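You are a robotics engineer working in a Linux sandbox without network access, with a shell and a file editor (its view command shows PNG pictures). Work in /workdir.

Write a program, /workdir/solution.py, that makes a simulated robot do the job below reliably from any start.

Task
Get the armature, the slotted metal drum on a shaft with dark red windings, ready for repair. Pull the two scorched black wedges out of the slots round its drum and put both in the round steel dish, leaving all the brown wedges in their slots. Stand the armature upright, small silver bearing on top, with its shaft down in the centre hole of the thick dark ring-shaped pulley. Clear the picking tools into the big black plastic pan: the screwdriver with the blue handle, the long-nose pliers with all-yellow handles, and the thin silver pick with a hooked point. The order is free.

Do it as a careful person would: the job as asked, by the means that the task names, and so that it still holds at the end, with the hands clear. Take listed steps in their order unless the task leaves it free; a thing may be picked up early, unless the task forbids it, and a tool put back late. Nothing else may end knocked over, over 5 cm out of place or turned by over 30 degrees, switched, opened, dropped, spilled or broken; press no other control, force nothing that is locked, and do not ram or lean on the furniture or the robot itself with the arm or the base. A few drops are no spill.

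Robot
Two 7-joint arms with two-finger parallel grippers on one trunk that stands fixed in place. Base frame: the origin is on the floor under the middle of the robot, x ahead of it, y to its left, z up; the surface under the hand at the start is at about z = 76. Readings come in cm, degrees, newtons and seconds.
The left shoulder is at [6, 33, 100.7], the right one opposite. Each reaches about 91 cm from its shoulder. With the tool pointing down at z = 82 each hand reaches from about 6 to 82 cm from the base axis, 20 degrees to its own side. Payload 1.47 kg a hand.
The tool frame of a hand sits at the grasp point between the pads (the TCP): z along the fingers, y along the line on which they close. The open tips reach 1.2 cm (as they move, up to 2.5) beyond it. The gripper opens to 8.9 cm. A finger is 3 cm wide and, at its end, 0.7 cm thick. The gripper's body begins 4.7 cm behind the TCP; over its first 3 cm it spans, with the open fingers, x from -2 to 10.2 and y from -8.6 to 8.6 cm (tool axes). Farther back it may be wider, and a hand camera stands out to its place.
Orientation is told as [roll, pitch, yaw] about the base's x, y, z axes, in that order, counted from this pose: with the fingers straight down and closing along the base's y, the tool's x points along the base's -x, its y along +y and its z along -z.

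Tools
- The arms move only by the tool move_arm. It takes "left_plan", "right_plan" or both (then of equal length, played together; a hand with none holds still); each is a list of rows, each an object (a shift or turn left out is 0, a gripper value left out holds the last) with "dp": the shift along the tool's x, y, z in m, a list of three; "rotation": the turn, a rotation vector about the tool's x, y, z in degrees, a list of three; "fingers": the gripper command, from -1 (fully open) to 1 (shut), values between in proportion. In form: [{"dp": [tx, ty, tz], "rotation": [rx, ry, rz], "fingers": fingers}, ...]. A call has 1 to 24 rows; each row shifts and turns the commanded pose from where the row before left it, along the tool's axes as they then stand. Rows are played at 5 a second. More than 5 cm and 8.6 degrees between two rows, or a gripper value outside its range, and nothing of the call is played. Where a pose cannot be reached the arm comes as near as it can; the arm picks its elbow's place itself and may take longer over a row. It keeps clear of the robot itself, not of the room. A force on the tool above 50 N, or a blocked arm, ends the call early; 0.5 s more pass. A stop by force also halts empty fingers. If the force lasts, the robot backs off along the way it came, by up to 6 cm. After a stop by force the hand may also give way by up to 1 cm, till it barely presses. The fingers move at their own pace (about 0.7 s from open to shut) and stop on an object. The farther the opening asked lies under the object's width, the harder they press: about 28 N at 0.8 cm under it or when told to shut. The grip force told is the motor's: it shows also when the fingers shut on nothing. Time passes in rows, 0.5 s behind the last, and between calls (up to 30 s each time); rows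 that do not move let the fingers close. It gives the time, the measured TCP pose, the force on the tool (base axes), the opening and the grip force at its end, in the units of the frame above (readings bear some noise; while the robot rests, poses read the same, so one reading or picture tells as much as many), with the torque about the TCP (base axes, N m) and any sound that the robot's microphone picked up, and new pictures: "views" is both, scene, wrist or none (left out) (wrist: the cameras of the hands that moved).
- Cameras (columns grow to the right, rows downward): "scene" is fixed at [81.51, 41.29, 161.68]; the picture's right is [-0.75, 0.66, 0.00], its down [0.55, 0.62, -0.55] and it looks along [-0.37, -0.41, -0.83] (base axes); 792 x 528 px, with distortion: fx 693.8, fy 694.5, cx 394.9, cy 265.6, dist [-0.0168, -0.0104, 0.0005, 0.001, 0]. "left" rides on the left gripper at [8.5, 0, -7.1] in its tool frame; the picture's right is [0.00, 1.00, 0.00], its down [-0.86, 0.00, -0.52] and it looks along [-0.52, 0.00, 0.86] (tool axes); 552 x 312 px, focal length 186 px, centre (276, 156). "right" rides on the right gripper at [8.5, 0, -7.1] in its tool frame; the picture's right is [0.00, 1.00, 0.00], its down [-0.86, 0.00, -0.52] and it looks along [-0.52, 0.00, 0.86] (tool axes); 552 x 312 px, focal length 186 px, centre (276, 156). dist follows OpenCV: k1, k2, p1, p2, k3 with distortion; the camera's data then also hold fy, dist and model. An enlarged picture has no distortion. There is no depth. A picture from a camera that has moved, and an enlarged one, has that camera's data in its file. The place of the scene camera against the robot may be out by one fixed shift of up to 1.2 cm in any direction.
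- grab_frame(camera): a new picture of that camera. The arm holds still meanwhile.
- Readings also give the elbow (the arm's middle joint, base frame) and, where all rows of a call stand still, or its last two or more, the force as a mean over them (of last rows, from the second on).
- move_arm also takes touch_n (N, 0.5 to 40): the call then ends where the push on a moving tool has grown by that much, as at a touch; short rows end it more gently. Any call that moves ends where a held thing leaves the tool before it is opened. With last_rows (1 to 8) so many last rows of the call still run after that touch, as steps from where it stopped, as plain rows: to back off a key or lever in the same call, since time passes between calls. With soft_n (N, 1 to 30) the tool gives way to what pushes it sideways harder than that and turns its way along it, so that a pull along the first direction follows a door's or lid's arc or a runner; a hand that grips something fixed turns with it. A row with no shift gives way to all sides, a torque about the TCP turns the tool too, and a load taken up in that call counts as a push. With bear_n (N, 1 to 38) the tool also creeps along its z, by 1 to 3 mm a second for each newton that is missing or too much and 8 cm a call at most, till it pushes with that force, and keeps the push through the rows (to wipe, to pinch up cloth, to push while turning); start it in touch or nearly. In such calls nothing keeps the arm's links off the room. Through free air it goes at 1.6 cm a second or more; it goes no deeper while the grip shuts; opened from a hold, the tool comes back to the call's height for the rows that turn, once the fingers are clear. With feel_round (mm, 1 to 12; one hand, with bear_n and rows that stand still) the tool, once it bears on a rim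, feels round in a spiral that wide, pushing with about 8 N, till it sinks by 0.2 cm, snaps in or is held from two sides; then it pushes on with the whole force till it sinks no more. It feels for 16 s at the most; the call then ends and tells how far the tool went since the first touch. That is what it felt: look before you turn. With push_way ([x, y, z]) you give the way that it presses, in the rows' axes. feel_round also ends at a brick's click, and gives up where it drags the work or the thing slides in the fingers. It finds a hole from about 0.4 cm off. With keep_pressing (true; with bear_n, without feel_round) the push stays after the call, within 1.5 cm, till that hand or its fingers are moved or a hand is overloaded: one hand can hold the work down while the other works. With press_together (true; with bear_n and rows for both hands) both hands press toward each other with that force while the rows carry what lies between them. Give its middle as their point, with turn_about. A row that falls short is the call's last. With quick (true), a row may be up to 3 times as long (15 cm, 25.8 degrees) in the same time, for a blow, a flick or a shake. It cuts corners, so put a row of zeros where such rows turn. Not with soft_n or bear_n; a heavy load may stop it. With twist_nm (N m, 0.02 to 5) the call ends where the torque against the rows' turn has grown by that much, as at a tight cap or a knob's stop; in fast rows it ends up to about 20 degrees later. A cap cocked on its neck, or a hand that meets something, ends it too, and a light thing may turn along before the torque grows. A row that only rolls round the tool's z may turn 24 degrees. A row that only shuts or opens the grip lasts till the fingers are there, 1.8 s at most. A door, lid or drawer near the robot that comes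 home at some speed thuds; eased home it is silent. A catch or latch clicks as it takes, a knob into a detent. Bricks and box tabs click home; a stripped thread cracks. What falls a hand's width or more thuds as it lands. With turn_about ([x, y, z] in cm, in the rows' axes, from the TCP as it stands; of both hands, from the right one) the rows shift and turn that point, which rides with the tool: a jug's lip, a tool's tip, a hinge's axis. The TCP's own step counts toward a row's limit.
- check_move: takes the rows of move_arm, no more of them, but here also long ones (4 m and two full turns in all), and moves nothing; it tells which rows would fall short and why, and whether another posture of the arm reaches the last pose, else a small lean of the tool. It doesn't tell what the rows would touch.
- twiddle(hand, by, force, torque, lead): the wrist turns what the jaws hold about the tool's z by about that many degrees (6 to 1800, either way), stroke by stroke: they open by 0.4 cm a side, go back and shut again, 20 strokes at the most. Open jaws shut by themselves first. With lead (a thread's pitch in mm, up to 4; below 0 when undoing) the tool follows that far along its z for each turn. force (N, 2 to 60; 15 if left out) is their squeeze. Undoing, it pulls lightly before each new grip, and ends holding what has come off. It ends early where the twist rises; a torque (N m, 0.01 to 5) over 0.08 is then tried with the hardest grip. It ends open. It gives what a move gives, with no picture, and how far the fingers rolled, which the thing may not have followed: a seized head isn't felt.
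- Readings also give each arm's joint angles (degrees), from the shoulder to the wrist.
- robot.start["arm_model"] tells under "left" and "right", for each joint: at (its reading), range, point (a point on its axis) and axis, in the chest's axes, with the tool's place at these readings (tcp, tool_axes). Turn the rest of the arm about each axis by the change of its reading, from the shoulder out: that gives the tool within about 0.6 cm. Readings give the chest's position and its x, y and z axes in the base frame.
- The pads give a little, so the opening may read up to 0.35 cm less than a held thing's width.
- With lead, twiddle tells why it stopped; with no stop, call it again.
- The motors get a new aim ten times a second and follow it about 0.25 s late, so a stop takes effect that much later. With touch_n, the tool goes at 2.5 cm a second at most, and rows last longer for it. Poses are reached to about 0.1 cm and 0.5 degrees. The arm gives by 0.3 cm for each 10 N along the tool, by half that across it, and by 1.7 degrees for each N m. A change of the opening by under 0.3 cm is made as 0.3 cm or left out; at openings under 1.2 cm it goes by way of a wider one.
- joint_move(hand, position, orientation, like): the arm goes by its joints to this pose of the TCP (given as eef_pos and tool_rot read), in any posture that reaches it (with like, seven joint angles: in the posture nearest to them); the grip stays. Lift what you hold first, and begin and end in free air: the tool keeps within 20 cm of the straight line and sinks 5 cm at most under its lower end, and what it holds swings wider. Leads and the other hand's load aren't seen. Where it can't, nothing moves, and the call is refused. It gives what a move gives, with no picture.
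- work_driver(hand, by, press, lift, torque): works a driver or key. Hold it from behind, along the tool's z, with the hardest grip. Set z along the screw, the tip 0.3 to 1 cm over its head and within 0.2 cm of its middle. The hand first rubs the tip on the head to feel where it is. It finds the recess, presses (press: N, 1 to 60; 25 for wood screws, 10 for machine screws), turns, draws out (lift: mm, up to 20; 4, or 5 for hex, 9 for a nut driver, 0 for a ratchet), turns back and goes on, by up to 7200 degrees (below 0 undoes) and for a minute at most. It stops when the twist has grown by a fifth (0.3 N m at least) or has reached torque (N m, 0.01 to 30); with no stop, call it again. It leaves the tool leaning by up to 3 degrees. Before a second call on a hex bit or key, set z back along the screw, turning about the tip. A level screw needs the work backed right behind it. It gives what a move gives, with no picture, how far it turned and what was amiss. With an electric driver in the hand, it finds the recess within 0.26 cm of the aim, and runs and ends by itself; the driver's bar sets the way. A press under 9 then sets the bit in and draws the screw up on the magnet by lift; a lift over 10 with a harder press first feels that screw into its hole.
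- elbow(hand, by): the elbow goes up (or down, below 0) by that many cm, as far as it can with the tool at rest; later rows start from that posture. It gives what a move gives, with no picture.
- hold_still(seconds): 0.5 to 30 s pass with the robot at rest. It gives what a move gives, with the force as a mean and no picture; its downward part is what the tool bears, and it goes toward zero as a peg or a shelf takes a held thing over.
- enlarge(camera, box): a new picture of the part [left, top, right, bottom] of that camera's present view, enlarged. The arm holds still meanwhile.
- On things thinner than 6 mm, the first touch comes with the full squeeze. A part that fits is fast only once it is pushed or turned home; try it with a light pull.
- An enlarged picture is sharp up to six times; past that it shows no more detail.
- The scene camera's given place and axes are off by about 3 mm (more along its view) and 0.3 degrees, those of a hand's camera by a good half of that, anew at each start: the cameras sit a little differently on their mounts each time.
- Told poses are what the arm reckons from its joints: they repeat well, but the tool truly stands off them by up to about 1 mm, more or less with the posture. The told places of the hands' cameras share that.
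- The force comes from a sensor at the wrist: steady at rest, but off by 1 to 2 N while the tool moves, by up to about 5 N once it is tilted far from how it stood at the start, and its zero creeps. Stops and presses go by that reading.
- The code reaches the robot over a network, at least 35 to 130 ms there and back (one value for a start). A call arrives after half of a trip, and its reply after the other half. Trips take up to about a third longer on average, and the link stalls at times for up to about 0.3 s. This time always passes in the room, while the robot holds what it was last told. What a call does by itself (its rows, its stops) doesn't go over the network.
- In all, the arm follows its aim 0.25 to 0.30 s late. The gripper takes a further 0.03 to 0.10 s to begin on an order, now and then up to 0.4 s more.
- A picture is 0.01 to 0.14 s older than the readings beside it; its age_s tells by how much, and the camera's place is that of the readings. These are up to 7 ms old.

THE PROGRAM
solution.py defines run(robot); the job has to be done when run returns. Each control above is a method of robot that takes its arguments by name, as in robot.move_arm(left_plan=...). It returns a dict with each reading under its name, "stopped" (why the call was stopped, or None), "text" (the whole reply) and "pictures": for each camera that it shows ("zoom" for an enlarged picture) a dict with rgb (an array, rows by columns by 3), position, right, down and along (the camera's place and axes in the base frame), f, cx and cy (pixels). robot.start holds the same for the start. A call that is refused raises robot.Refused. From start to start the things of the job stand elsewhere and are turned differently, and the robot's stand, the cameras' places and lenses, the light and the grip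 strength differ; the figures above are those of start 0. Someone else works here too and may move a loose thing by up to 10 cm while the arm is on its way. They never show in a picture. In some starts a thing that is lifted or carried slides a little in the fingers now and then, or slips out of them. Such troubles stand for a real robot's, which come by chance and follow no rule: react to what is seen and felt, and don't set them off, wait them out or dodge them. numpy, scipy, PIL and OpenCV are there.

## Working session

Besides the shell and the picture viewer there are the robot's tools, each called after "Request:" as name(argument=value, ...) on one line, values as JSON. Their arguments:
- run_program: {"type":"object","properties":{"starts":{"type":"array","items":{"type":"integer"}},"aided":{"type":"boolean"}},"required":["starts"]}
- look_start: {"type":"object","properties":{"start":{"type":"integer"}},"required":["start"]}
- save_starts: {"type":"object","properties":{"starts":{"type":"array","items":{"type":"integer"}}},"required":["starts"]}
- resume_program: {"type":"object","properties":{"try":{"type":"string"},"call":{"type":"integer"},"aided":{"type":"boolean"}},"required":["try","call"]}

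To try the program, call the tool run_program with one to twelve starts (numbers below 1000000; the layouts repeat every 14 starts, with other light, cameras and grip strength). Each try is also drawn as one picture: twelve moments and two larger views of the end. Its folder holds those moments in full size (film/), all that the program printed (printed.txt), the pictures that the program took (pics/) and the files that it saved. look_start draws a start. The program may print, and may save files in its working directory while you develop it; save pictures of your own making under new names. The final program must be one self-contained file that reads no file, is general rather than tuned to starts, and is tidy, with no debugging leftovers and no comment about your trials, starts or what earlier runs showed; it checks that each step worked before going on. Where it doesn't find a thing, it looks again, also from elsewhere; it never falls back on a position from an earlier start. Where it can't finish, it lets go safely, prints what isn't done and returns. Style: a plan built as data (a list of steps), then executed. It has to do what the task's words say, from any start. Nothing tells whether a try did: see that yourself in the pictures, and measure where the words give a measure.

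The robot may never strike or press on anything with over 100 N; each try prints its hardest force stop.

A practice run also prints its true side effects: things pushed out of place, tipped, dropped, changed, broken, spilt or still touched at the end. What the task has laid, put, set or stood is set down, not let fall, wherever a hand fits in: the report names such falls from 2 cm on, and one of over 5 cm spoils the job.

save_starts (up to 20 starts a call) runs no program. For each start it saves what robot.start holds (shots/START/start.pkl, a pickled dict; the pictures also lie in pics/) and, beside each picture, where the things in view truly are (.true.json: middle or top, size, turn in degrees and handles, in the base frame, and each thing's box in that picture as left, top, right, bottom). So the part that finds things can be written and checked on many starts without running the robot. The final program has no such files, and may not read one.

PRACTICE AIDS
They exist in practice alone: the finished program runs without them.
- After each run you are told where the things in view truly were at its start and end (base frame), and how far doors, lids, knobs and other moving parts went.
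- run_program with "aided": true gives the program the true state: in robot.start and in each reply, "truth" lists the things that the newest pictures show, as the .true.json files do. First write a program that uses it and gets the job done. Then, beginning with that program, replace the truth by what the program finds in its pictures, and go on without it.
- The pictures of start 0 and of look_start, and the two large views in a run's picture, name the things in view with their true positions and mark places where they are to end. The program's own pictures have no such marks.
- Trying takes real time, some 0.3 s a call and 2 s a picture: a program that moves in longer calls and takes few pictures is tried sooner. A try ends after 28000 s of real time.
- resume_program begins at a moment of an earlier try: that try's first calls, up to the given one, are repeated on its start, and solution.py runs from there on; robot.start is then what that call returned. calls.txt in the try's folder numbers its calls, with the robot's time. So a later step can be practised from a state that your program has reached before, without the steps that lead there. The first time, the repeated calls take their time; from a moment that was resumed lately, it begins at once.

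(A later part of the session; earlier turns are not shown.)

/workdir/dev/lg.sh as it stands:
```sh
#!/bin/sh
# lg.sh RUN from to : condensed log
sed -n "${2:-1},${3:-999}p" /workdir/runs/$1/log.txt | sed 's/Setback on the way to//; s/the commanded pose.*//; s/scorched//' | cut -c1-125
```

Request:
run_program(starts=[24,39,62,77], aided=true)

```text
start 24: the program ran to its end; ended at 729 s after 400 calls; force stops 0; side effects: none; picture: runs/017_start24/film.png
truly, at the start (base frame, cm): scorched slot wedge middle [69.1, 10.1, 83.7], turned -132.0 degrees; steel parts dish middle [43.1, -28.2, 78.1], turned -20.0 degrees; scorched slot wedge middle [66.6, 12.0, 83.3], turned -132.0 degrees; armature middle [67.7, 10.2, 80.2], turned -132.0 degrees; pulley bore top [80.2, 13.1, 76.8], turned -90.0 degrees; screwdriver middle [72.0, -10.1, 77.8], turned 17.0 degrees; drain pan middle [36.2, 40.8, 78.9], turned -50.0 degrees; long nose pliers middle [74.5, -14.1, 77.0], turned 14.0 degrees; hook pick middle [64.7, 16.9, 76.9], turned -32.0 degrees; compressor shaft middle [62.6, 30.4, 87.8], turned to -0.0 degrees (shut 0.0, open 360.0); compressor middle [63.0, 31.1, 82.0], turned -90.0 degrees; socket wrench middle [58.4, 20.0, 76.8], turned 4.0 degrees; cold chisel middle [67.9, 23.3, 77.0], turned 1.0 degrees; armature bearing middle [65.4, 7.6, 82.9], turned to -0.0 degrees (shut 0.0, open 360.0); screw middle [72.9, 27.0, 76.8], turned -60.0 degrees; 8 mm spanner middle [71.1, 17.4, 76.7], turned 147.0 degrees
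truly, at the end (base frame, cm): scorched slot wedge middle [43.3, -30.7, 77.5], turned 134.0 degrees; steel parts dish middle [43.1, -28.2, 78.1], turned -20.0 degrees; armature middle [80.4, 13.3, 82.3], turned 6.0 degrees; screwdriver middle [34.5, 39.1, 77.7], turned 142.0 degrees; drain pan middle [36.2, 40.7, 78.9], turned -50.0 degrees; long nose pliers middle [38.9, 41.0, 76.9], turned -50.0 degrees; hook pick middle [32.2, 37.8, 76.8], turned 130.0 degrees; long nose pliers handle middle [39.5, 42.8, 76.9], turned to 0.0 degrees (shut 0.0, open 32.0)
truly, parts that move: compressor shaft turns from 0 (shut) to 360 (open) degrees: -0 at the start, -0 to -0 on the way, -0 at the end; armature bearing turns from 0 (shut) to 360 (open) degrees: -0 at the start, -4.2 to -0 on the way, -4.2 at the end; long nose pliers handle turns from 0 (shut) to 32 (open) degrees: 0 at the start, 0 to 0 on the way, 0 at the end; puller tip slides from -50 (shut) to 20 (open) mm: -0 at the start, -0 to -0 on the way, -0 at the end; puller right jaw turns from -8 (shut) to 30 (open) degrees: -0 at the start, -0 to -0 on the way, -0 at the end; pulley bearing turns from 0 (shut) to 360 (open) degrees: -0 at the start, -0 to -0 on the way, 0 at the end; puller left jaw turns from -8 (shut) to 30 (open) degrees: -0 at the start, -0 to -0 on the way, -0 at the end
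Setback on the way to 'the armature stands upright in the pulley': the armature slipped out of the fingers.
Setback on the way to 'the armature stands upright in the pulley': the armature slipped out of the fingers.
Setback on the way to 'one scorched wedge lies in the dish': the wedge slipped out of the fingers.
Setback on the way to 'the screwdriver lies in the pan': the screwdriver slipped out of the fingers.
The job is done.

start 39: the program ran to its end; ended at 789 s after 451 calls; force stops 0; side effects: none; picture: runs/017_start39/film.png
truly, at the start (base frame, cm): steel parts dish middle [40.1, -37.0, 78.1], turned 112.0 degrees; scorched slot wedge middle [66.6, 2.0, 83.3], turned -132.0 degrees; armature middle [67.7, 0.2, 80.2], turned -132.0 degrees; pulley bore top [80.2, 3.1, 76.8], turned -90.0 degrees; screwdriver middle [72.0, -20.1, 77.8], turned 17.0 degrees; drain pan middle [35.0, -7.5, 78.9], turned -60.0 degrees; long nose pliers middle [74.5, -24.1, 77.0], turned 14.0 degrees; hook pick middle [64.7, 6.9, 76.9], turned -32.0 degrees; armature bearing middle [65.4, -2.4, 82.9], turned to -0.0 degrees (shut 0.0, open 360.0); extension bar middle [66.4, -5.6, 77.0], turned -164.0 degrees
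truly, at the end (base frame, cm): steel parts dish middle [40.1, -37.0, 78.1], turned 112.0 degrees; armature middle [79.6, 3.1, 82.3], turned -22.0 degrees; screwdriver middle [32.7, -9.1, 77.7], turned 130.0 degrees; drain pan middle [34.5, -7.8, 78.9], turned -60.0 degrees; long nose pliers middle [37.7, -8.6, 76.9], turned -59.0 degrees; hook pick middle [31.2, -10.2, 76.8], turned -61.0 degrees
truly, parts that move: armature bearing turns from 0 (shut) to 360 (open) degrees: -0 at the start, -136.4 to 0.8 on the way, -133.7 at the end; compressor shaft turns from 0 (shut) to 360 (open) degrees: -0 at the start, -0 to -0 on the way, -0 at the end; long nose pliers handle turns from 0 (shut) to 32 (open) degrees: 0 at the start, 0 to 0 on the way, 0 at the end; puller tip slides from -50 (shut) to 20 (open) mm: -0 at the start, -0 to -0 on the way, -0 at the end; puller right jaw turns from -8 (shut) to 30 (open) degrees: -0 at the start, -0 to -0 on the way, -0 at the end; pulley bearing turns from 0 (shut) to 360 (open) degrees: -0 at the start, -0 to -0 on the way, 0 at the end; puller left jaw turns from -8 (shut) to 30 (open) degrees: -0 at the start, -0 to -0 on the way, -0 at the end; puller screw turns from 0 (shut) to 360 (open) degrees: -0 at the start, -0 to -0 on the way, -0 at the end
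Setback on the way to 'the armature stands upright in the pulley': the armature slipped out of the fingers.
Setback on the way to 'the armature stands upright in the pulley': the armature slipped out of the fingers.
Setback on the way to 'one scorched wedge lies in the dish': the wedge slipped out of the fingers.
Setback on the way to 'one scorched wedge lies in the dish': the wedge slipped out of the fingers.
Setback on the way to 'the screwdriver lies in the pan': the screwdriver slipped out of the fingers.
The job is done.

start 62: the program ran to its end; ended at 1025 s after 818 calls; force stops 0; side effects: wedge was dropped, not set down; scorched slot wedge was let fall 7 cm into its place; picture: runs/017_start62/film.png
truly, at the start (base frame, cm): scorched slot wedge middle [64.1, 5.1, 83.7], turned -132.0 degrees; steel parts dish middle [36.8, -12.0, 78.1], turned 7.0 degrees; scorched slot wedge middle [61.6, 7.0, 83.3], turned -132.0 degrees; armature middle [62.7, 5.2, 80.2], turned -132.0 degrees; pulley bore top [75.2, 8.1, 76.8], turned -90.0 degrees; screwdriver middle [67.0, -15.1, 77.8], turned 17.0 degrees; drain pan middle [33.5, 12.3, 78.9], turned -80.0 degrees; long nose pliers middle [69.5, -19.1, 77.0], turned 14.0 degrees; hook pick middle [59.7, 11.9, 76.9], turned -32.0 degrees; compressor shaft middle [57.6, 25.4, 87.8], turned to -0.0 degrees (shut 0.0, open 360.0); armature bearing middle [60.4, 2.6, 82.9], turned to -0.0 degrees (shut 0.0, open 360.0); long nose pliers handle middle [68.2, -17.8, 77.0], turned to 0.0 degrees (shut 0.0, open 32.0); deep socket middle [64.2, -4.5, 77.3], turned -129.0 degrees; socket wrench middle [53.4, 15.0, 76.8], turned 4.0 degrees; extension bar middle [61.4, -0.6, 77.0], turned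 -164.0 degrees; compressor middle [58.0, 26.1, 82.0], turned -90.0 degrees
truly, at the end (base frame, cm): scorched slot wedge middle [71.6, 7.5, 83.7], turned 24.0 degrees; steel parts dish middle [36.8, -12.0, 78.1], turned 7.0 degrees; scorched slot wedge middle [69.5, -2.0, 76.6], turned 5.0 degrees; armature middle [75.1, 7.9, 82.3], turned 24.0 degrees; pulley bore top [75.2, 8.1, 76.8], turned -90.0 degrees; screwdriver middle [31.2, 12.1, 77.7], turned 107.0 degrees; drain pan middle [33.2, 12.3, 78.9], turned -81.0 degrees; hook pick middle [29.1, 11.7, 76.8], turned -80.0 degrees
truly, parts that move: compressor shaft turns from 0 (shut) to 360 (open) degrees: -0 at the start, -0 to -0 on the way, -0 at the end; armature bearing turns from 0 (shut) to 360 (open) degrees: -0 at the start, -0.8 to 2.1 on the way, 2.1 at the end; long nose pliers handle turns from 0 (shut) to 32 (open) degrees: 0 at the start, 0 to 0 on the way, -0 at the end; puller tip slides from -50 (shut) to 20 (open) mm: -0 at the start, -0 to -0 on the way, -0 at the end; puller right jaw turns from -8 (shut) to 30 (open) degrees: -0 at the start, -0 to -0 on the way, -0 at the end; pulley bearing turns from 0 (shut) to 360 (open) degrees: -0 at the start, -0 to -0 on the way, 0 at the end; puller left jaw turns from -8 (shut) to 30 (open) degrees: -0 at the start, -0 to -0 on the way, -0 at the end; puller screw turns from 0 (shut) to 360 (open) degrees: -0 at the start, -0 to -0 on the way, -0 at the end
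pulley': the armature slipped out of the fingers.
Setback on the way to 'one scorched wedge lies in the dish': the wedge slipped out of the fingers.
Setback on the way to 'one scorched wedge lies in the dish': the wedge is no longer where it was.
Setback on the way to 'one scorched wedge lies in the dish': the wedge is no longer where it was.
Setback on the way to 'one scorched wedge lies in the dish': the wedge is no longer where it was.
Setback on the way to 'one scorched wedge lies in the dish': the wedge is no longer where it was.
Setback on the way to 'one scorched wedge lies in the dish': the wedge is no longer where it was.
Setback on the way to 'both scorched wedges lie in the dish': the wedge is no longer where it was.
Setback on the way to 'both scorched wedges lie in the dish': the wedge is no longer where it was.
Setback on the way to 'both scorched wedges lie in the dish': the wedge is no longer where it was.
Setback on the way to 'both scorched wedges lie in the dish': the wedge is no longer where it was.
Setback on the way to 'both scorched wedges lie in the dish': the wedge is no longer where it was.
Setback on the way to 'both scorched wedges lie in the dish': the wedge is no longer where it was.
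Setback on the way to 'one scorched wedge lies in the dish': the wedge is no longer where it was.
Setback on the way to 'one scorched wedge lies in the dish': the wedge is no longer where it was.
Setback on the way to 'one scorched wedge lies in the dish': the wedge is no longer where it was.
Setback on the way to 'one scorched wedge lies in the dish': the wedge is no longer where it was.
Setback on the way to 'one scorched wedge lies in the dish': the wedge is no longer where it was.
Setback on the way to 'one scorched wedge lies in the dish': the wedge is no longer where it was.
Setback on the way to 'both scorched wedges lie in the dish': the wedge is no longer where it was.
Setback on the way to 'both scorched wedges lie in the dish': the wedge is no longer where it was.
Setback on the way to 'both scorched wedges lie in the dish': the wedge is no longer where it was.
Setback on the way to 'both scorched wedges lie in the dish': the wedge is no longer where it was.
Setback on the way to 'both scorched wedges lie in the dish': the wedge is no longer where it was.
Setback on the way to 'both scorched wedges lie in the dish': the wedge is no longer where it was.
Not done: one scorched wedge lies in the dish; both scorched wedges lie in the dish.

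start 77: the program ran to its end; ended at 2045 s after 1150 calls; force stops 0; side effects: none; picture: runs/017_start77/film.png
truly, at the start (base frame, cm): scorched slot wedge middle [64.1, 0.1, 83.7], turned -132.0 degrees; steel parts dish middle [38.5, -24.5, 78.1], turned -83.0 degrees; scorched slot wedge middle [61.6, 2.0, 83.3], turned -132.0 degrees; armature middle [62.7, 0.2, 80.2], turned -132.0 degrees; pulley bore top [75.2, 3.1, 76.8], turned -90.0 degrees; screwdriver middle [67.0, -20.1, 77.8], turned 17.0 degrees; drain pan middle [30.8, 20.9, 78.9], turned -163.0 degrees; long nose pliers middle [69.5, -24.1, 77.0], turned 14.0 degrees; hook pick middle [59.7, 6.9, 76.9], turned -32.0 degrees; compressor shaft middle [57.6, 20.4, 87.8], turned to -0.0 degrees (shut 0.0, open 360.0); compressor middle [58.0, 21.1, 82.0], turned -90.0 degrees; socket wrench middle [53.4, 10.0, 76.8], turned 4.0 degrees; armature bearing middle [60.4, -2.4, 82.9], turned to -0.0 degrees (shut 0.0, open 360.0); slot wedge middle [64.2, 1.8, 82.9], turned -132.0 degrees; cold chisel middle [62.9, 13.3, 77.0], turned 1.0 degrees; wire scrap middle [54.5, -1.6, 76.6], turned -82.0 degrees
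truly, at the end (base frame, cm): scorched slot wedge middle [72.9, 0.7, 83.7], turned 57.0 degrees; steel parts dish middle [38.5, -24.5, 78.1], turned -83.0 degrees; scorched slot wedge middle [67.3, -15.2, 76.6], turned 3.0 degrees; armature middle [75.5, 2.9, 82.3], turned 57.0 degrees; screwdriver middle [30.9, 22.1, 77.7], turned 16.0 degrees; drain pan middle [30.8, 21.0, 78.9], turned -163.0 degrees; long nose pliers middle [39.6, 1.4, 76.5], turned 40.0 degrees; hook pick middle [29.3, 25.3, 76.8], turned 18.0 degrees
truly, parts that move: compressor shaft turns from 0 (shut) to 360 (open) degrees: -0 at the start, -0 to -0 on the way, -0 at the end; armature bearing turns from 0 (shut) to 360 (open) degrees: -0 at the start, -0.2 to 0.1 on the way, -0 at the end; long nose pliers handle turns from 0 (shut) to 32 (open) degrees: 0 at the start, 0 to 22.6 on the way, 22.6 at the end; puller tip slides from -50 (shut) to 20 (open) mm: -0 at the start, -0 to -0 on the way, -0 at the end; puller right jaw turns from -8 (shut) to 30 (open) degrees: -0 at the start, -0 to -0 on the way, -0 at the end; pulley bearing turns from 0 (shut) to 360 (open) degrees: -0 at the start, -0 to -0 on the way, 0 at the end; puller screw turns from 0 (shut) to 360 (open) degrees: -0 at the start, -0 to -0 on the way, -0 at the end; puller left jaw turns from -8 (shut) to 30 (open) degrees: -0 at the start, -0 to -0 on the way, -0 at the end
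'the pliers lie in the pan': the pliers is nowhere to be seen.
Setback on the way to 'the pliers lie in the pan': the pliers is nowhere to be seen.
Setback on the way to 'one scorched wedge lies in the dish': the fingers closed to 0.00 cm, not on something 0.25 cm wide.
Setback on the way to 'one scorched wedge lies in the dish': the fingers closed to 0.00 cm, not on something 0.25 cm wide.
Setback on the way to 'one scorched wedge lies in the dish': the fingers closed to 0.00 cm, not on something 0.25 cm wide.
Setback on the way to 'one scorched wedge lies in the dish': the wedge slipped out of the fingers.
Setback on the way to 'one scorched wedge lies in the dish': the fingers closed to 0.00 cm, not on something 0.25 cm wide.
Setback on the way to 'one scorched wedge lies in the dish': the fingers closed to 0.00 cm, not on something 0.25 cm wide.
Setback on the way to 'both scorched wedges lie in the dish': the fingers closed to 0.00 cm, not on something 0.25 cm wide.
Setback on the way to 'both scorched wedges lie in the dish': the fingers closed to 0.00 cm, not on something 0.25 cm wide.
Setback on the way to 'both scorched wedges lie in the dish': the fingers closed to 0.00 cm, not on something 0.25 cm wide.
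Setback on the way to 'both scorched wedges lie in the dish': the fingers closed to 0.00 cm, not on something 0.25 cm wide.
Setback on the way to 'both scorched wedges lie in the dish': the fingers closed to 0.00 cm, not on something 0.25 cm wide.
Setback on the way to 'both scorched wedges lie in the dish': the fingers closed to 0.00 cm, not on something 0.25 cm wide.
Setback on the way to 'the pick lies in the pan': no clear way for the left arm.
Setback on the way to 'the pick lies in the pan': the pick is no longer where it was.
Setback on the way to 'the pick lies in the pan': no clear way for the left arm.
Setback on the way to 'the pick lies in the pan': the pick is no longer where it was.
Setback on the way to 'the pick lies in the pan': the pick is no longer where it was.
Setback on the way to 'the pick lies in the pan': no clear way for the left arm.
Setback on the way to 'the pliers lie in the pan': the pliers is nowhere to be seen.
Setback on the way to 'the pliers lie in the pan': the pliers is nowhere to be seen.
Setback on the way to 'the pliers lie in the pan': the pliers is nowhere to be seen.
Not done: one scorched wedge lies in the dish; both scorched wedges lie in the dish; the pick lies in the pan; the pliers lie in the pan.
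```

```bash
cd /workdir; grep -n "DROP wedge" runs/017_start62/log.txt; dev/lg.sh 017_start62 | awk '/DROP wedge/{f=1} f{print; n++} n>45{exit}'
```

```text
47:DROP wedge 4 of 18 at [68.34, -2.74, 86.54]
DROP wedge 4 of 18 at [68.34, -2.74, 86.54]
  rest [-0.2, 0.2, 0.4]
PRINT  'one  wedge lies in the dish': the wedge slipped out of the fingers.
  v34 dish 0.87 err [-0.04, 0.1] 0
  v35 wedges true [[71.6, 7.5, 83.7], [69.5, -2.0, 76.6]]
  v36 wedges (0.52, [69.5, -1.9]) true [[71.6, 7.5, 83.7], [69.5, -2.0, 76.6]]
  v37 wedges (0.51, [69.5, -1.9]) true [[71.6, 7.5, 83.7], [69.5, -2.0, 76.6]]
  v38 wedges true [[71.6, 7.5, 83.7], [69.5, -2.0, 76.6]]
  v39 wedges (0.37, [70.7, 7.3]) true [[71.6, 7.5, 83.7], [69.5, -2.0, 76.6]]
  v40 wedges (0.3, [70.6, 7.4]) true [[71.6, 7.5, 83.7], [69.5, -2.0, 76.6]]
  v41 wedges true [[71.6, 7.5, 83.7], [69.5, -2.0, 76.6]]
  v42 wedges true [[71.6, 7.5, 83.7], [69.5, -2.0, 76.6]]
  v43 wedges true [[71.6, 7.5, 83.7], [69.5, -2.0, 76.6]]
  v44 wedges true [[71.6, 7.5, 83.7], [69.5, -2.0, 76.6]]
  v45 wedges true [[71.6, 7.5, 83.7], [69.5, -2.0, 76.6]]
  v46 wedges (0.57, [69.4, -1.9]) true [[71.6, 7.5, 83.7], [69.5, -2.0, 76.6]]
  v47 wedges (0.6, [69.4, -1.9]) true [[71.6, 7.5, 83.7], [69.5, -2.0, 76.6]]
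ROUTE wedge right (0, 0, 18, -5) t 247
  feel right 0.16 z 85.35
  v48 wedges (0.53, [69.2, -2.0]) true [[71.6, 7.5, 83.7], [69.5, -2.0, 76.6]]
  v49 wedges true [[71.6, 7.5, 83.7], [69.5, -2.0, 76.6]]
  v50 wedges true [[71.6, 7.5, 83.7], [69.5, -2.0, 76.6]]
  v51 wedges true [[71.6, 7.5, 83.7], [69.5, -2.0, 76.6]]
PRINT  'one  wedge lies in the dish': the wedge is no longer where it was.
  v52 dish 0.87 err [-0.04, 0.1] 0
  v53 wedges true [[71.6, 7.5, 83.7], [69.5, -2.0, 76.6]]
  v54 wedges (0.52, [69.5, -1.9]) true [[71.6, 7.5, 83.7], [69.5, -2.0, 76.6]]
  v55 wedges (0.52, [69.5, -1.9]) true [[71.6, 7.5, 83.7], [69.5, -2.0, 76.6]]
  v56 wedges true [[71.6, 7.5, 83.7], [69.5, -2.0, 76.6]]
  v57 wedges (0.37, [70.7, 7.2]) true [[71.6, 7.5, 83.7], [69.5, -2.0, 76.6]]
  v58 wedges (0.31, [70.6, 7.4]) true [[71.6, 7.5, 83.7], [69.5, -2.0, 76.6]]
  v59 wedges true [[71.6, 7.5, 83.7], [69.5, -2.0, 76.6]]
  v60 wedges true [[71.6, 7.5, 83.7], [69.5, -2.0, 76.6]]
  v61 wedges true [[71.6, 7.5, 83.7], [69.5, -2.0, 76.6]]
  v62 wedges true [[71.6, 7.5, 83.7], [69.5, -2.0, 76.6]]
  v63 wedges true [[71.6, 7.5, 83.7], [69.5, -2.0, 76.6]]
  v64 wedges (0.59, [69.4, -1.8]) true [[71.6, 7.5, 83.7], [69.5, -2.0, 76.6]]
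  v65 wedges (0.6, [69.4, -1.8]) true [[71.6, 7.5, 83.7], [69.5, -2.0, 76.6]]
ROUTE wedge left (0, 180, 10, -5) t 281
  v66 wedges true [[71.6, 7.5, 83.7], [69.5, -2.0, 76.6]]
  v67 wedges true [[71.6, 7.5, 83.7], [69.5, -2.0, 76.6]]
  v68 wedges true [[71.6, 7.5, 83.7], [69.5, -2.0, 76.6]]
  v69 wedges true [[71.6, 7.5, 83.7], [69.5, -2.0, 76.6]]
PRINT  'one  wedge lies in the dish': the wedge is no longer where it was.
  v70 dish 0.79 err [0.28, -0.38] 0
  v71 wedges true [[71.6, 7.5, 83.7], [69.5, -2.0, 76.6]]
```

```bash
cd /workdir; dev/lg.sh 017_start77 | awk '/DROP wedge/{f=1} f{print; n++} n>60{exit}'; grep -n "DROP" runs/017_start77/log.txt
```

```text
DROP wedge 11 of 20 at [57.15, -17.21, 86.59]
  rest [0.4, -0.3, -0.1]
PRINT  'one  wedge lies in the dish': the wedge slipped out of the fingers.
  v37 dish 0.79 err [-0.15, -0.26] 0
  v38 wedges true [[72.9, 0.7, 83.7], [58.0, -15.1, 76.7]]
  v39 wedges (0.85, [57.9, -15.2]) true [[72.9, 0.7, 83.7], [58.0, -15.1, 76.7]]
  v40 wedges (0.86, [58.0, -15.2]) true [[72.9, 0.7, 83.7], [58.0, -15.1, 76.7]]
ROUTE wedge right (0, 0, 0, -10) t 288
  v41 wedges (0.95, [57.9, -15.4]) true [[72.9, 0.7, 83.7], [58.0, -15.1, 76.7]]
  feel right 0.95 z 79.05
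PRINT  'one  wedge lies in the dish': the fingers closed to 0.00 cm, not on something 0.25 cm wide.
  v42 dish 0.79 err [-0.15, -0.26] 0
  v43 wedges true [[72.9, 0.7, 83.7], [57.8, -15.0, 76.6]]
  v44 wedges (0.95, [57.7, -15.1]) true [[72.9, 0.7, 83.7], [57.8, -15.0, 76.6]]
  v45 wedges (0.95, [57.7, -15.1]) true [[72.9, 0.7, 83.7], [57.8, -15.0, 76.6]]
ROUTE wedge right (0, 180, 0, -10) t 324
  v46 wedges (0.96, [57.9, -14.8]) true [[72.9, 0.7, 83.7], [57.8, -15.0, 76.6]]
  feel right 0.94 z 79.04
PRINT  'one  wedge lies in the dish': the fingers closed to 0.00 cm, not on something 0.25 cm wide.
  v47 dish 0.8 err [-0.15, -0.26] 0
  v48 wedges true [[72.9, 0.7, 83.7], [57.7, -14.9, 76.6]]
  v49 wedges (0.95, [57.7, -15.0]) true [[72.9, 0.7, 83.7], [57.7, -14.9, 76.6]]
  v50 wedges (0.95, [57.7, -15.0]) true [[72.9, 0.7, 83.7], [57.7, -14.9, 76.6]]
ROUTE wedge right (0, 0, 10, -11) t 359
  v51 wedges (0.96, [57.7, -15.1]) true [[72.9, 0.7, 83.7], [57.7, -14.9, 76.6]]
  feel right 0.95 z 79.27
PRINT  'one  wedge lies in the dish': the fingers closed to 0.00 cm, not on something 0.25 cm wide.
  v52 dish 0.79 err [-0.15, -0.26] 0
  v53 wedges true [[72.9, 0.7, 83.7], [57.7, -14.9, 76.6]]
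  v54 wedges (0.94, [57.7, -15.0]) true [[72.9, 0.7, 83.7], [57.7, -14.9, 76.6]]
  v55 wedges (0.96, [57.7, -15.1]) true [[72.9, 0.7, 83.7], [57.7, -14.9, 76.6]]
ROUTE wedge right (0, 180, 10, -10) t 395
  v56 wedges (0.97, [57.8, -14.7]) true [[72.9, 0.7, 83.7], [57.7, -14.9, 76.6]]
  feel right 0.94 z 79.26
PRINT  'one  wedge lies in the dish': the fingers closed to 0.00 cm, not on something 0.25 cm wide.
  v57 dish 0.79 err [-0.15, -0.26] 0
  v58 wedges true [[72.9, 0.7, 83.7], [57.7, -14.9, 76.6]]
  v59 wedges (0.95, [57.6, -15.0]) true [[72.9, 0.7, 83.7], [57.7, -14.9, 76.6]]
  v60 wedges (0.96, [57.6, -15.0]) true [[72.9, 0.7, 83.7], [57.7, -14.9, 76.6]]
ROUTE wedge left (0, 180, 10, -9) t 434
  v61 wedges (0.96, [57.9, -15.1]) true [[72.9, 0.7, 83.7], [57.7, -14.9, 76.6]]
  feel left 0.96 z 79.28
PRINT  'one  wedge lies in the dish': the fingers closed to 0.00 cm, not on something 0.25 cm wide.
  v62 dish 0.79 err [0.33, -0.26] 0
  v63 wedges true [[72.9, 0.7, 83.7], [58.1, -15.7, 76.6]]
  v64 wedges (0.98, [58.4, -15.7]) true [[72.9, 0.7, 83.7], [58.1, -15.7, 76.6]]
  v65 wedges (0.98, [58.4, -15.7]) true [[72.9, 0.7, 83.7], [58.1, -15.7, 76.6]]
ROUTE wedge left (0, 180, 18, 9) t 471
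  v66 wedges (0.97, [58.4, -15.8]) true [[72.9, 0.7, 83.7], [58.1, -15.7, 76.6]]
  feel left 0.94 z 79.37
PRINT  'both  wedges lie in the dish': the fingers closed to 0.00 cm, not on something 0.25 cm wide.
  v67 wedges (0.96, [58.5, -15.9]) true [[72.9, 0.7, 83.7], [58.1, -15.9, 76.6]]
  v68 wedges (0.98, [58.5, -15.9]) true [[72.9, 0.7, 83.7], [58.1, -15.9, 76.6]]
ROUTE wedge right (0, 0, 0, 5) t 504
  v69 wedges (0.94, [58.1, -16.1]) true [[72.9, 0.7, 83.7], [58.1, -15.9, 76.6]]
  feel right 0.94 z 79.04
PRINT  'both  wedges lie in the dish': the fingers closed to 0.00 cm, not on something 0.25 cm wide.
  v70 wedges true [[72.9, 0.7, 83.7], [66.9, -14.5, 76.6]]
  v71 wedges true [[72.9, 0.7, 83.7], [66.9, -14.5, 76.6]]
  v72 wedges (0.99, [66.9, -14.6]) true [[72.9, 0.7, 83.7], [66.9, -14.5, 76.6]]
  v73 wedges (0.98, [66.9, -14.6]) true [[72.9, 0.7, 83.7], [66.9, -14.5, 76.6]]
14:DROP armature 16 of 33 at [62.48, 0.61, 83.23]
26:DROP armature 2 of 18 at [60.85, 0.38, 83.35]
58:DROP wedge 11 of 20 at [57.15, -17.21, 86.59]
168:DROP screwdriver 10 of 31 at [43.73, -21.92, 86.56]
190:DROP pliers 26 of 32 at [36.78, 4.28, 86.52]
```

```bash
cd /workdir; for r in 017_start24 017_start39 014_start21 014_start24 014_start30 014_start39; do echo == $r; dev/lg.sh $r | grep -A6 "ROUTE wedge" | grep -v "^  v\|^--" | head -12;  dev/lg.sh $r | grep -B1 "ROUTE wedge" | head -2; done; dev/lg.sh 017_start77 | sed -n '118,215p'
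```

```text
== 017_start24
ROUTE wedge right (0, 180, 0, 12) t 270
  feel right 0.89 z 78.98
  clasp right 0.44 N 24.2
  lower wedge high by -0.05
  v40 wedges (0.83, [65.9, -3.1]) true [[65.8, -3.0, 76.7], [80.8, 9.9, 83.7]]
ROUTE wedge right (0, 180, 0, 12) t 270
== 017_start39
ROUTE wedge right (0, 180, 0, 21) t 335
  feel right 0.47 z 78.57
  clasp right 0.4 N 22.6
  STOP stopped in row 12 (right hand): the held thing left the tool; 
PRINT  'one  wedge lies in the dish': the wedge slipped out of the fingers.
  v46 wedges (1.0, [52.1, -28.0]) true [[52.3, -27.8, 76.1], [80.2, -0.1, 83.7]]
ROUTE wedge right (0, 180, 0, 21) t 335
== 014_start21
ROUTE wedge left (0, 0, 0, 4) t 588
  feel left 0.93 z 79.03
  clasp left 0.15
  v128 wedges (0.84, [54.9, -15.0]) true [[38.9, -26.8, 77.6], [54.8, -15.1, 76.7]]
ROUTE wedge left (0, 0, 0, 4) t 588
== 014_start24
ROUTE wedge right (0, 0, 0, -9) t 273
  feel right 0.86 z 78.96
  clasp right 0.4
  lower wedge high by -0.14
  v38 wedges (0.89, [65.8, -2.9]) true [[65.6, -2.8, 76.7], [80.5, 9.4, 83.7]]
ROUTE wedge right (0, 0, 0, -9) t 273
== 014_start30
ROUTE wedge right (0, 0, 28, 1) t 510
PRINT  'both  wedges lie in the dish': the wedge is no longer where it was.
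ROUTE wedge right (0, 0, 18, 1) t 538
PRINT  'both  wedges lie in the dish': the wedge is no longer where it was.
ROUTE wedge right (0, 180, -15, 1) t 568
PRINT  'both  wedges lie in the dish': the wedge is no longer where it was.
  v121 wedges (0.56, [71.9, -2.6]) true [[71.6, -2.4, 77.4], [36.3, -15.6, 77.6]]
ROUTE wedge right (0, 0, 28, 1) t 510
== 014_start39
  v73 wedges (0.98, [66.9, -14.6]) true [[72.9, 0.7, 83.7], [66.9, -14.5, 76.6]]
ROUTE wedge right (0, 0, 18, 6) t 532
  feel right 0.17 z 85.43
  v74 wedges (0.98, [66.9, -14.7]) true [[72.9, 0.7, 83.7], [66.9, -14.5, 76.6]]
  feel right 0.96 z 79.4
PRINT  'both  wedges lie in the dish': the fingers closed to 0.00 cm, not on something 0.25 cm wide.
  v75 wedges true [[72.9, 0.7, 83.7], [66.9, -14.5, 76.6]]
  v76 wedges true [[72.9, 0.7, 83.7], [66.9, -14.5, 76.6]]
  v77 wedges (0.99, [66.9, -14.6]) true [[72.9, 0.7, 83.7], [66.9, -14.5, 76.6]]
  v78 wedges (0.98, [66.9, -14.6]) true [[72.9, 0.7, 83.7], [66.9, -14.5, 76.6]]
ROUTE wedge right (0, 180, 0, 6) t 562
  v79 wedges (0.96, [66.9, -14.3]) true [[72.9, 0.7, 83.7], [66.9, -14.5, 76.6]]
  feel right 0.96 z 79.05
PRINT  'both  wedges lie in the dish': the fingers closed to 0.00 cm, not on something 0.25 cm wide.
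  v80 wedges true [[72.9, 0.7, 83.7], [66.8, -14.5, 76.6]]
  v81 wedges true [[72.9, 0.7, 83.7], [66.8, -14.5, 76.6]]
  v82 wedges (0.99, [66.8, -14.6]) true [[72.9, 0.7, 83.7], [66.8, -14.5, 76.6]]
  v83 wedges (0.99, [66.8, -14.6]) true [[72.9, 0.7, 83.7], [66.8, -14.5, 76.6]]
ROUTE wedge right (0, 180, 18, 7) t 592
  v84 wedges (0.98, [66.8, -14.3]) true [[72.9, 0.7, 83.7], [66.8, -14.5, 76.6]]
  feel right 0.92 z 79.36
PRINT  'both  wedges lie in the dish': the fingers closed to 0.00 cm, not on something 0.25 cm wide.
  v85 wedges true [[72.9, 0.7, 83.7], [66.8, -14.5, 76.6]]
  v86 wedges true [[72.9, 0.7, 83.7], [66.8, -14.5, 76.6]]
  v87 wedges (0.99, [66.8, -14.6]) true [[72.9, 0.7, 83.7], [66.8, -14.5, 76.6]]
  v88 wedges (0.99, [66.8, -14.6]) true [[72.9, 0.7, 83.7], [66.8, -14.5, 76.6]]
ROUTE wedge right (0, 0, 10, 7) t 622
  v89 wedges (0.96, [66.8, -14.7]) true [[72.9, 0.7, 83.7], [66.8, -14.5, 76.6]]
  feel right 0.93 z 79.25
PRINT  'both  wedges lie in the dish': the fingers closed to 0.00 cm, not on something 0.25 cm wide.
  v90 pick 0.71 err [-0.13, -0.14] 0
  v91 pan 0.84 err [0.31, -0.23] 1
ROUTE pick right (0, 180, 0, 49) t 667
  v92 pick 0.68 err [0.12, 0.03] 0
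  v94 pick 0.69 err [0.12, 0.03] 0
  v95 pick 0.41 err [4.74, 6.27] 37
  v96 pick 0.67 err [0.12, 0.03] -1
  feel right 0.94 z 79.04
  clasp right 0.89 N 27.2
   ~ hook pick [59.7, 6.9, 76.9] -32.0 -> [29.3, 25.1, 84.4] 17.0 1
  v97 pan 0.66 err [0.09, -0.01] -1
  lower pick high by 0.04
   ~ hook pick [29.3, 25.1, 84.4] 17.0 -> [29.3, 25.3, 76.8] 18.0 0
  v98 pick 0.76 err [-0.03, -0.2] -2
  v99 pan 0.84 err [0.31, -0.11] -1
  v100 screwdriver 0.86 err [-0.33, -0.12] 0
ROUTE screwdriver right (0, 0, 0, -1) t 727
  v101 screwdriver 0.86 err [-0.33, -0.01] 0
  feel right 0.85 z 78.95
  clasp right 2.57 N 28.0
DROP screwdriver 10 of 31 at [43.73, -21.92, 86.56]
  rest [0.4, 0.2, -0.3]
PRINT  'the screwdriver lies in the pan': the screwdriver slipped out of the fingers.
   ~ screwdriver [67.0, -20.1, 77.8] 17.0 -> [51.5, -11.9, 77.3] 13.0 180
  v102 screwdriver 0.24 err [-6.01, -8.05] -95
  v104 screwdriver 0.91 err [-0.12, -0.16] 0
ROUTE screwdriver right (0, 0, 10, 3) t 762
  v105 screwdriver 0.92 err [-0.23, -0.05] 0
  feel right 0.36 z 78.68
  clasp right 2.61 N 27.4
   ~ screwdriver [51.5, -11.9, 77.3] 13.0 -> [31.0, 22.0, 84.8] 16.0 179
  v106 pan 0.56 err [-0.13, -0.11] 1
  lower screwdriver high by 0.45
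   ~ screwdriver [31.0, 22.0, 84.8] 16.0 -> [30.9, 22.1, 77.7] 16.0 180
  v107 screwdriver 0.88 err [0.1, -0.06] 0
  v108 pan 0.81 err [0.31, -0.11] 1
  v109 pliers 0.68 err [-0.17, -0.1] 1
  v111 pliers 0.76 err [-0.17, 0.01] 1
ROUTE pliers right (0, 0, 0, 3) t 821
  v112 pliers 0.84 err [-0.39, 0.01] 1
  feel right 0.75 z 78.8
  clasp right 3.99 N 28.2
DROP pliers 26 of 32 at [36.78, 4.28, 86.52]
  rest [0.4, 0.0, -0.4]
PRINT  'the pliers lie in the pan': the pliers slipped out of the fingers.
   ~ long nose pliers [69.5, -24.1, 77.0] 14.0 -> [39.6, 1.4, 76.5] 40.0 180
  v113 pliers 0.35 err [-0.49, 0.63] -8
  v115 pliers 0.43 err [0.96, -1.26] -1
  v116 pliers 0.37 err [2.88, -1.99] 30
  v117 pliers 0.43 err [0.82, -1.23] -1
  v118 pliers 0.18 err [44.01, -23.41] -40
  v120 pliers 0.27 err [18.46, -33.24] -36
  v121 pliers 0.25 err [31.8, -32.24] -36
  v122 pliers 0.25 err [22.46, -34.35] 143
  v123 pliers 0.23 err [20.68, -33.02] 144
  v125 pliers 0.28 err [18.13, -33.35] -38
  v126 pliers 0.24 err [16.56, -33.5] 147
  v127 pliers 0.25 err [21.44, -34.06] 140
  v128 pliers 0.43 err [50.91, 9.09] 12
  v130 pliers 0.42 err [50.91, 9.09] 12
  v131 pliers 0.32 err [48.8, 1.65] -164
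  v132 pliers 0.31 err [45.35, 6.65] -176
SURVEY 0
  v137 pliers 0.42 err [50.91, 9.09] 12
  v139 pliers 0.43 err [50.91, 9.09] 12
  v140 pliers 0.31 err [49.13, 2.42] -168
  v141 pliers 0.3 err [45.24, 6.53] -177
  v142 pliers 0.43 err [1.13, -1.02] 24
```

```bash
cd /workdir; dev/lg.sh 017_start77 | grep -n "" | awk -F: '$1>215' | grep -v "pliers 0\.\|wedges\|dish" | grep -A60 -m1 " pick " | cut -c1-120; cat dev/show.py dev/wv.py dev/load.py
```

```text
384:PRINT  'the pick lies in the pan': no clear way for the left arm.
385:  v292 pick 0.22 err [9.43, -23.68] -159
386:  v294 pick 0.13 err [25.84, -14.62] -16
387:  v295 pick 0.58 err [12.76, -26.42] -134
388:  v296 pick 0.53 err [9.26, -23.68] -155
389:  v297 pan 0.8 err [0.53, -0.11] -1
390:ROUTE pick right (0, 180, 10, -48) t 1688
391:  feel right 0.16 z 85.32
392:  v298 pick 0.55 err [12.59, -26.5] -138
393:  v300 pick 0.55 err [12.42, -26.42] -134
394:  v301 pick 0.37 err [9.08, -23.77] -159
395:  v302 pick 0.24 err [12.42, -26.42] -134
396:  v303 pick -0.05 err [13.1, -26.25] -125
397:  v305 pick 0.39 err [8.91, -25.39] -169
398:  v306 pick 0.09 err [25.32, -15.13] -14
399:  v307 pick 0.31 err [30.97, -31.63] -2
400:PRINT  'the pick lies in the pan': the pick is no longer where it was.
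401:  v308 pick 0.5 err [12.42, -26.42] -134
402:  v310 pick 0.18 err [26.35, -14.71] 165
403:  v311 pick 0.32 err [12.42, -26.42] -134
404:  v312 pick 0.23 err [8.02, -25.43] 19
405:  v313 pick 0.22 err [8.1, -25.34] 19
406:  v315 pick 0.13 err [25.58, -14.62] -16
407:  v316 pick 0.54 err [12.42, -26.5] -134
408:  v317 pick 0.23 err [8.02, -25.43] 19
409:  v318 pick 0.17 err [55.92, -56.5] -60
410:  v320 pick 0.35 err [41.91, -53.17] -16
411:  v321 pick 0.03 err [64.98, -59.75] 164
412:  v322 pick 0.08 err [64.8, -59.75] 164
413:  REFUSED joint_move was refused: it found no way there; nothing moved
414:  REFUSED joint_move was refused: it found no way there; nothing moved
415:  REFUSED joint_move was refused: it found no way there; nothing moved
416:  REFUSED joint_move was refused: it found no way there; nothing moved
417:  REFUSED joint_move was refused: it found no way there; nothing moved
418:  REFUSED joint_move was refused: it found no way there; nothing moved
419:  REFUSED joint_move was refused: it found no way there; nothing moved
420:  REFUSED joint_move was refused: it found no way there; nothing moved
421:PRINT  'the pick lies in the pan': no clear way for the left arm.
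422:  v323 pick 0.53 err [9.34, -23.68] -157
423:  v325 pick 0.58 err [12.76, -26.42] -134
424:  v326 pick 0.16 err [25.84, -14.62] -16
425:  v327 pick 0.52 err [9.26, -23.6] -155
426:  v328 pan 0.78 err [0.31, -0.11] 1
427:ROUTE pick right (0, 0, 0, 134) t 1827
428:  v329 pick 0.13 err [12.42, -26.33] -131
429:  v331 pick 0.26 err [12.5, -26.33] -138
430:  v332 pick 0.48 err [8.1, -25.34] 23
431:  v333 pick 0.32 err [33.53, -30.01] 178
432:  v334 pick 0.23 err [13.27, -25.56] -125
433:  v336 pick 0.09 err [25.32, -15.13] -14
434:  v337 pick 0.26 err [31.91, -31.37] 180
435:  v338 pick 0.31 err [22.42, -15.39] 167
436:PRINT  'the pick lies in the pan': the pick is no longer where it was.
437:  v339 pick 0.36 err [12.42, -26.42] -134
438:  v341 pick 0.13 err [27.11, -14.54] 168
439:  v342 pick 0.54 err [12.42, -26.5] -134
440:  v343 pick 0.22 err [8.02, -25.43] 19
441:  v344 pick 0.27 err [9.34, -23.94] -165
442:  v346 pick 0.18 err [25.92, -14.79] 165
443:  v347 pick 0.54 err [12.42, -26.5] -134
444:  v348 pick 0.22 err [8.02, -25.43] 19
import sys,pickle,cv2,numpy as np
d=sys.argv[1]; cols=3; ims=[]
for k in sys.argv[2:]:
    dd,k=(k.split(':') if ':' in k else (d,k))
    v=pickle.load(open(f'/workdir/runs/{dd}/v{int(k):03d}.pkl','rb')); im=cv2.imdecode(v['pic']['rgb'],1)
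    im=cv2.resize(im,(552,int(552*im.shape[0]/im.shape[1])))[:312]; cv2.putText(im,f'{dd} v{k}',(4,14),0,.45,(0,255,255),1); ims.append(im)
while len(ims)%cols: ims.append(0*ims[0])
cv2.imwrite('/tmp/a.png',np.vstack([np.hstack(ims[i:i+cols]) for i in range(0,len(ims),cols)]))
exec(open('/workdir/dev/load.py').read())
def load(run,n):
    v=pickle.load(open(f'/workdir/runs/{run}/v{n:03d}.pkl','rb')); p=dict(v['pic']); p['rgb']=cv2.imdecode(p['rgb'],1)[...,::-1]
    return View(p,v['screens']),v
def true_arm(v):
    t=v['truth']['armature']; c=np.array(t['centre'],float)
    b=v['truth'].get('armature bearing')
    ax=unit(np.array(b['centre'])-c) if b and abs(np.linalg.norm(np.array(b['centre'])-c)-4.35)<0.4 else true_pose('armature',t).R[:,2]
    return Pose(c,frame(ax,[1,0.1,0]))
import sys,pickle,time,json,glob,os
for f in ('a_geom','b_kin','c_rig','d_vision','e_armature'):
    if os.path.exists(f'/workdir/src/{f}.py'): exec(compile(open(f'/workdir/src/{f}.py').read(),f,'exec'))
NAMES = dict(pliers='long nose pliers', pick='hook pick', pan='drain pan', dish='steel parts dish', pulley='pulley bore', wedge='scorched slot wedge')
def true_pose(name,t):
    c=np.array(t.get('centre',t.get('top')),float); R=turn(UP,t['yaw'])
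    if name in('armature','wedge'): R=R@turn([0,1,0],t['tilt'])
    if name=='pliers': c=c+R@[2.23,0.68,0.1]
    if name=='pick': c=c+R@[-0.35,-0.33,0]
    return Pose(c,R)
def start_truth(n):
    T={}
    for f in glob.glob(f'/workdir/shots/{n}/pics/*.true.json'):
        d=json.load(open(f)); d=d if isinstance(d,list) else d.get('things',d.get('truth'))
        for t in d: T.setdefault(t['name'],t)
    return T
def L(n): return pickle.load(open('/workdir/runs/'+n+'.pkl','rb'))
```

```bash
cd /workdir; dev/lg.sh 017_start77 | sed -n '368,385p'; python3 dev/show.py 017_start77 113 114 115 292 293 295 017_start62:36 017_start62:47 017_start62:48
```

```text
  feel right 0.93 z 79.25
PRINT  'both  wedges lie in the dish': the fingers closed to 0.00 cm, not on something 0.25 cm wide.
  v289 wedges (0.99, [67.1, -15.1]) true [[67.2, -14.9, 76.6]]
  v290 wedges (0.99, [67.1, -15.1]) true [[67.2, -14.9, 76.6]]
ROUTE wedge right (0, 180, 28, 0) t 1608
  v291 wedges (0.98, [67.1, -14.7]) true [[67.2, -14.9, 76.6]]
  feel right 0.92 z 79.43
PRINT  'both  wedges lie in the dish': the fingers closed to 0.00 cm, not on something 0.25 cm wide.
  REFUSED joint_move was refused: it found no way there; nothing moved
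  REFUSED joint_move was refused: it found no way there; nothing moved
  REFUSED joint_move was refused: it found no way there; nothing moved
  REFUSED joint_move was refused: it found no way there; nothing moved
  REFUSED joint_move was refused: it found no way there; nothing moved
  REFUSED joint_move was refused: it found no way there; nothing moved
  REFUSED joint_move was refused: it found no way there; nothing moved
  REFUSED joint_move was refused: it found no way there; nothing moved
PRINT  'the pick lies in the pan': no clear way for the left arm.
  v292 pick 0.22 err [9.43, -23.68] -159
```

View /tmp/a.png

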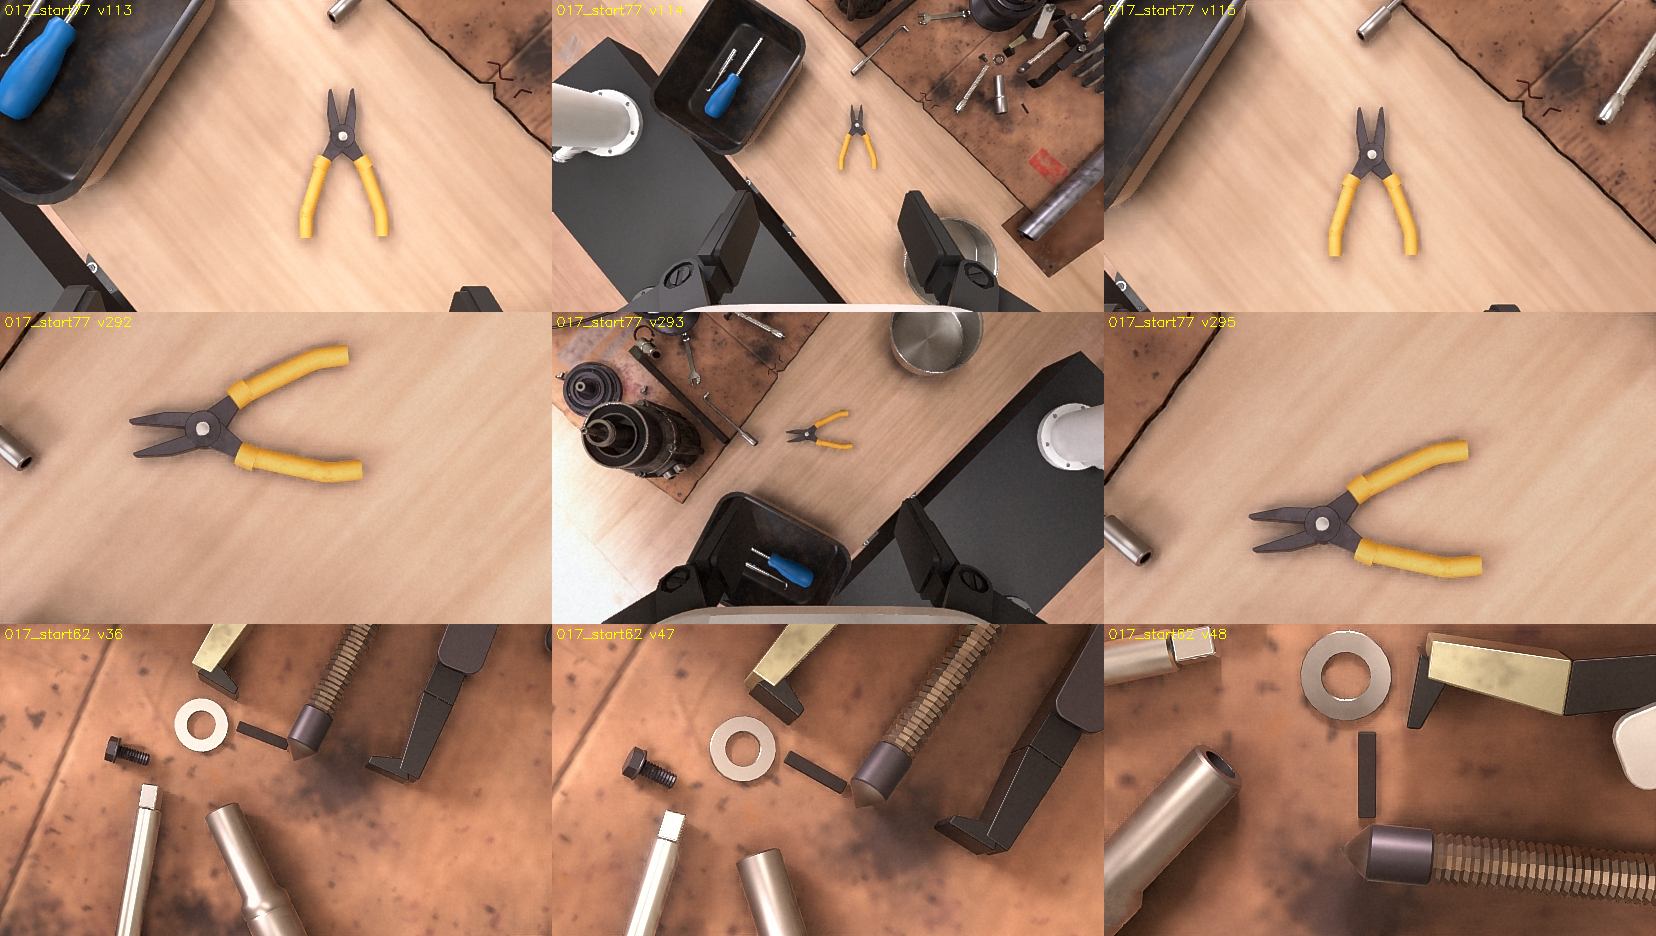

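```bash
cd /workdir; head -c 600 runs/017_start77/calls.txt; echo; grep -n -i "refus" runs/017_start77/calls.txt | head -20 | cut -c1-300; grep -c "" runs/017_start77/calls.txt; grep -c REFUSED runs/01[2-7]*/log.txt
```

```text
1 3.6 s joint_move
2 4.5 s move_arm
3 8.1 s joint_move
4 9.0 s move_arm
5 14.0 s joint_move
6 14.9 s move_arm
7 15.0 s grab_frame
8 18.6 s joint_move
9 19.4 s move_arm
10 19.6 s grab_frame
11 24.4 s joint_move
12 25.3 s move_arm
13 25.4 s grab_frame
14 27.6 s joint_move
15 28.5 s move_arm
16 32.6 s joint_move
17 33.5 s move_arm
18 33.7 s grab_frame
19 35.5 s joint_move
20 36.4 s move_arm
21 36.5 s enlarge
22 37.7 s grab_frame
23 37.8 s enlarge
24 39.0 s enlarge
25 42.2 s joint_move
26 43.9 s move_arm
27 44.0 s enlarge
28 47.2 s joint_move
29 48.0 s move_arm
30 50.1 s joint_move
31 51.0 s move_
1125
runs/012_start0/log.txt:0
runs/012_start10/log.txt:0
runs/012_start3/log.txt:0
runs/012_start5/log.txt:0
runs/013_start0/log.txt:0
runs/013_start10/log.txt:0
runs/013_start3/log.txt:0
runs/014_start21/log.txt:5
runs/014_start24/log.txt:0
runs/014_start30/log.txt:0
runs/014_start39/log.txt:1
runs/015_start39/log.txt:0
runs/015_start44/log.txt:0
runs/015_start52/log.txt:0
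runs/015_start59/log.txt:0
runs/016_start39/log.txt:0
runs/016_start44/log.txt:1
runs/016_start59/log.txt:14
runs/017_start24/log.txt:0
runs/017_start39/log.txt:1
runs/017_start62/log.txt:0
runs/017_start77/log.txt:25
```

```bash
cd /workdir; cat dev/reach.py | head -40; dev/lg.sh 016_start59 | grep -B4 -A3 REFUSED | cut -c1-110 | uniq | head -60
```

```text
import sys,pickle,time
src=''.join(open(f'/workdir/src/{f}.py').read() for f in ('a_geom','b_kin','c_rig','d_vision','e_armature','f_routes','g_eyes','h_job'))
exec(src.replace("        return found\n\n    def clearance","        self.last_cost=lowest\n        return found\n\n    def clearance"))
class Fake: start=pickle.load(open('/workdir/shots/0/start.pkl','rb'))
rig=Rig(Fake)
def P(p,yaw,tilt=0): return Pose(np.array(p,float),turn(UP,yaw)@turn([0,1,0],tilt))
def tryit(routes):
    t=time.time()
    try: r,q=rig.best(routes); return r,'%s%s c%.0f %.0fs'%(r.hand[0],tuple(r.detail or ()),rig.last_cost,time.time()-t)
    except OutOfReach: return None,'NONE %.0fs'%(time.time()-t)
import glob,json
def start_truth(n):
    T={}
    for f in glob.glob(f'/workdir/shots/{n}/pics/*.true.json'):
        d=json.load(open(f)); d=d if isinstance(d,list) else d.get('things',d.get('truth'))
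        for t in d: T.setdefault(t['name'],t)
    return T
  v41 armature 0.71 err [0.16, 0.11, -0.08] 1.1
  v42 pulley's rim 0.22 at [64.77, -2.81, 80.1]
  v43 armature_at 0.43 err [0.01, -0.15, 0.24] 0.2
  signs -36:0.16 -17:0.86 0:0.01 19:0.05 36:0.15 true [-18]
  REFUSED joint_move was refused: it found no way there; nothing moved
  v45 armature_at 0.41 err [0.14, -0.04, 0.22] 0.7
  signs -46:1.00 -31:0.11 -13:0.19 5:0.00 24:0.13 40:0.25 true [-49]
  v47 armature_at 0.52 err [0.0, 0.23, 0.22] 0.5
--
  v52 armature 0.72 err [0.19, 0.11, -0.1] 0.9
  v53 pulley's rim 0.28 at [64.37, -3.57, 80.1]
  v54 armature_at 0.4 err [-0.03, -0.19, 0.26] 0.4
  signs -38:0.18 -20:0.92 -2:0.01 14:0.00 34:0.19 true [-22]
  REFUSED joint_move was refused: it found no way there; nothing moved
  v56 armature_at 0.39 err [0.13, -0.06, 0.25] 0.7
  signs -33:0.13 -16:0.20 3:0.01 22:0.10 39:0.15 true [-53]
  v58 armature_at 0.54 err [0.03, 0.26, 0.22] 0.6
```

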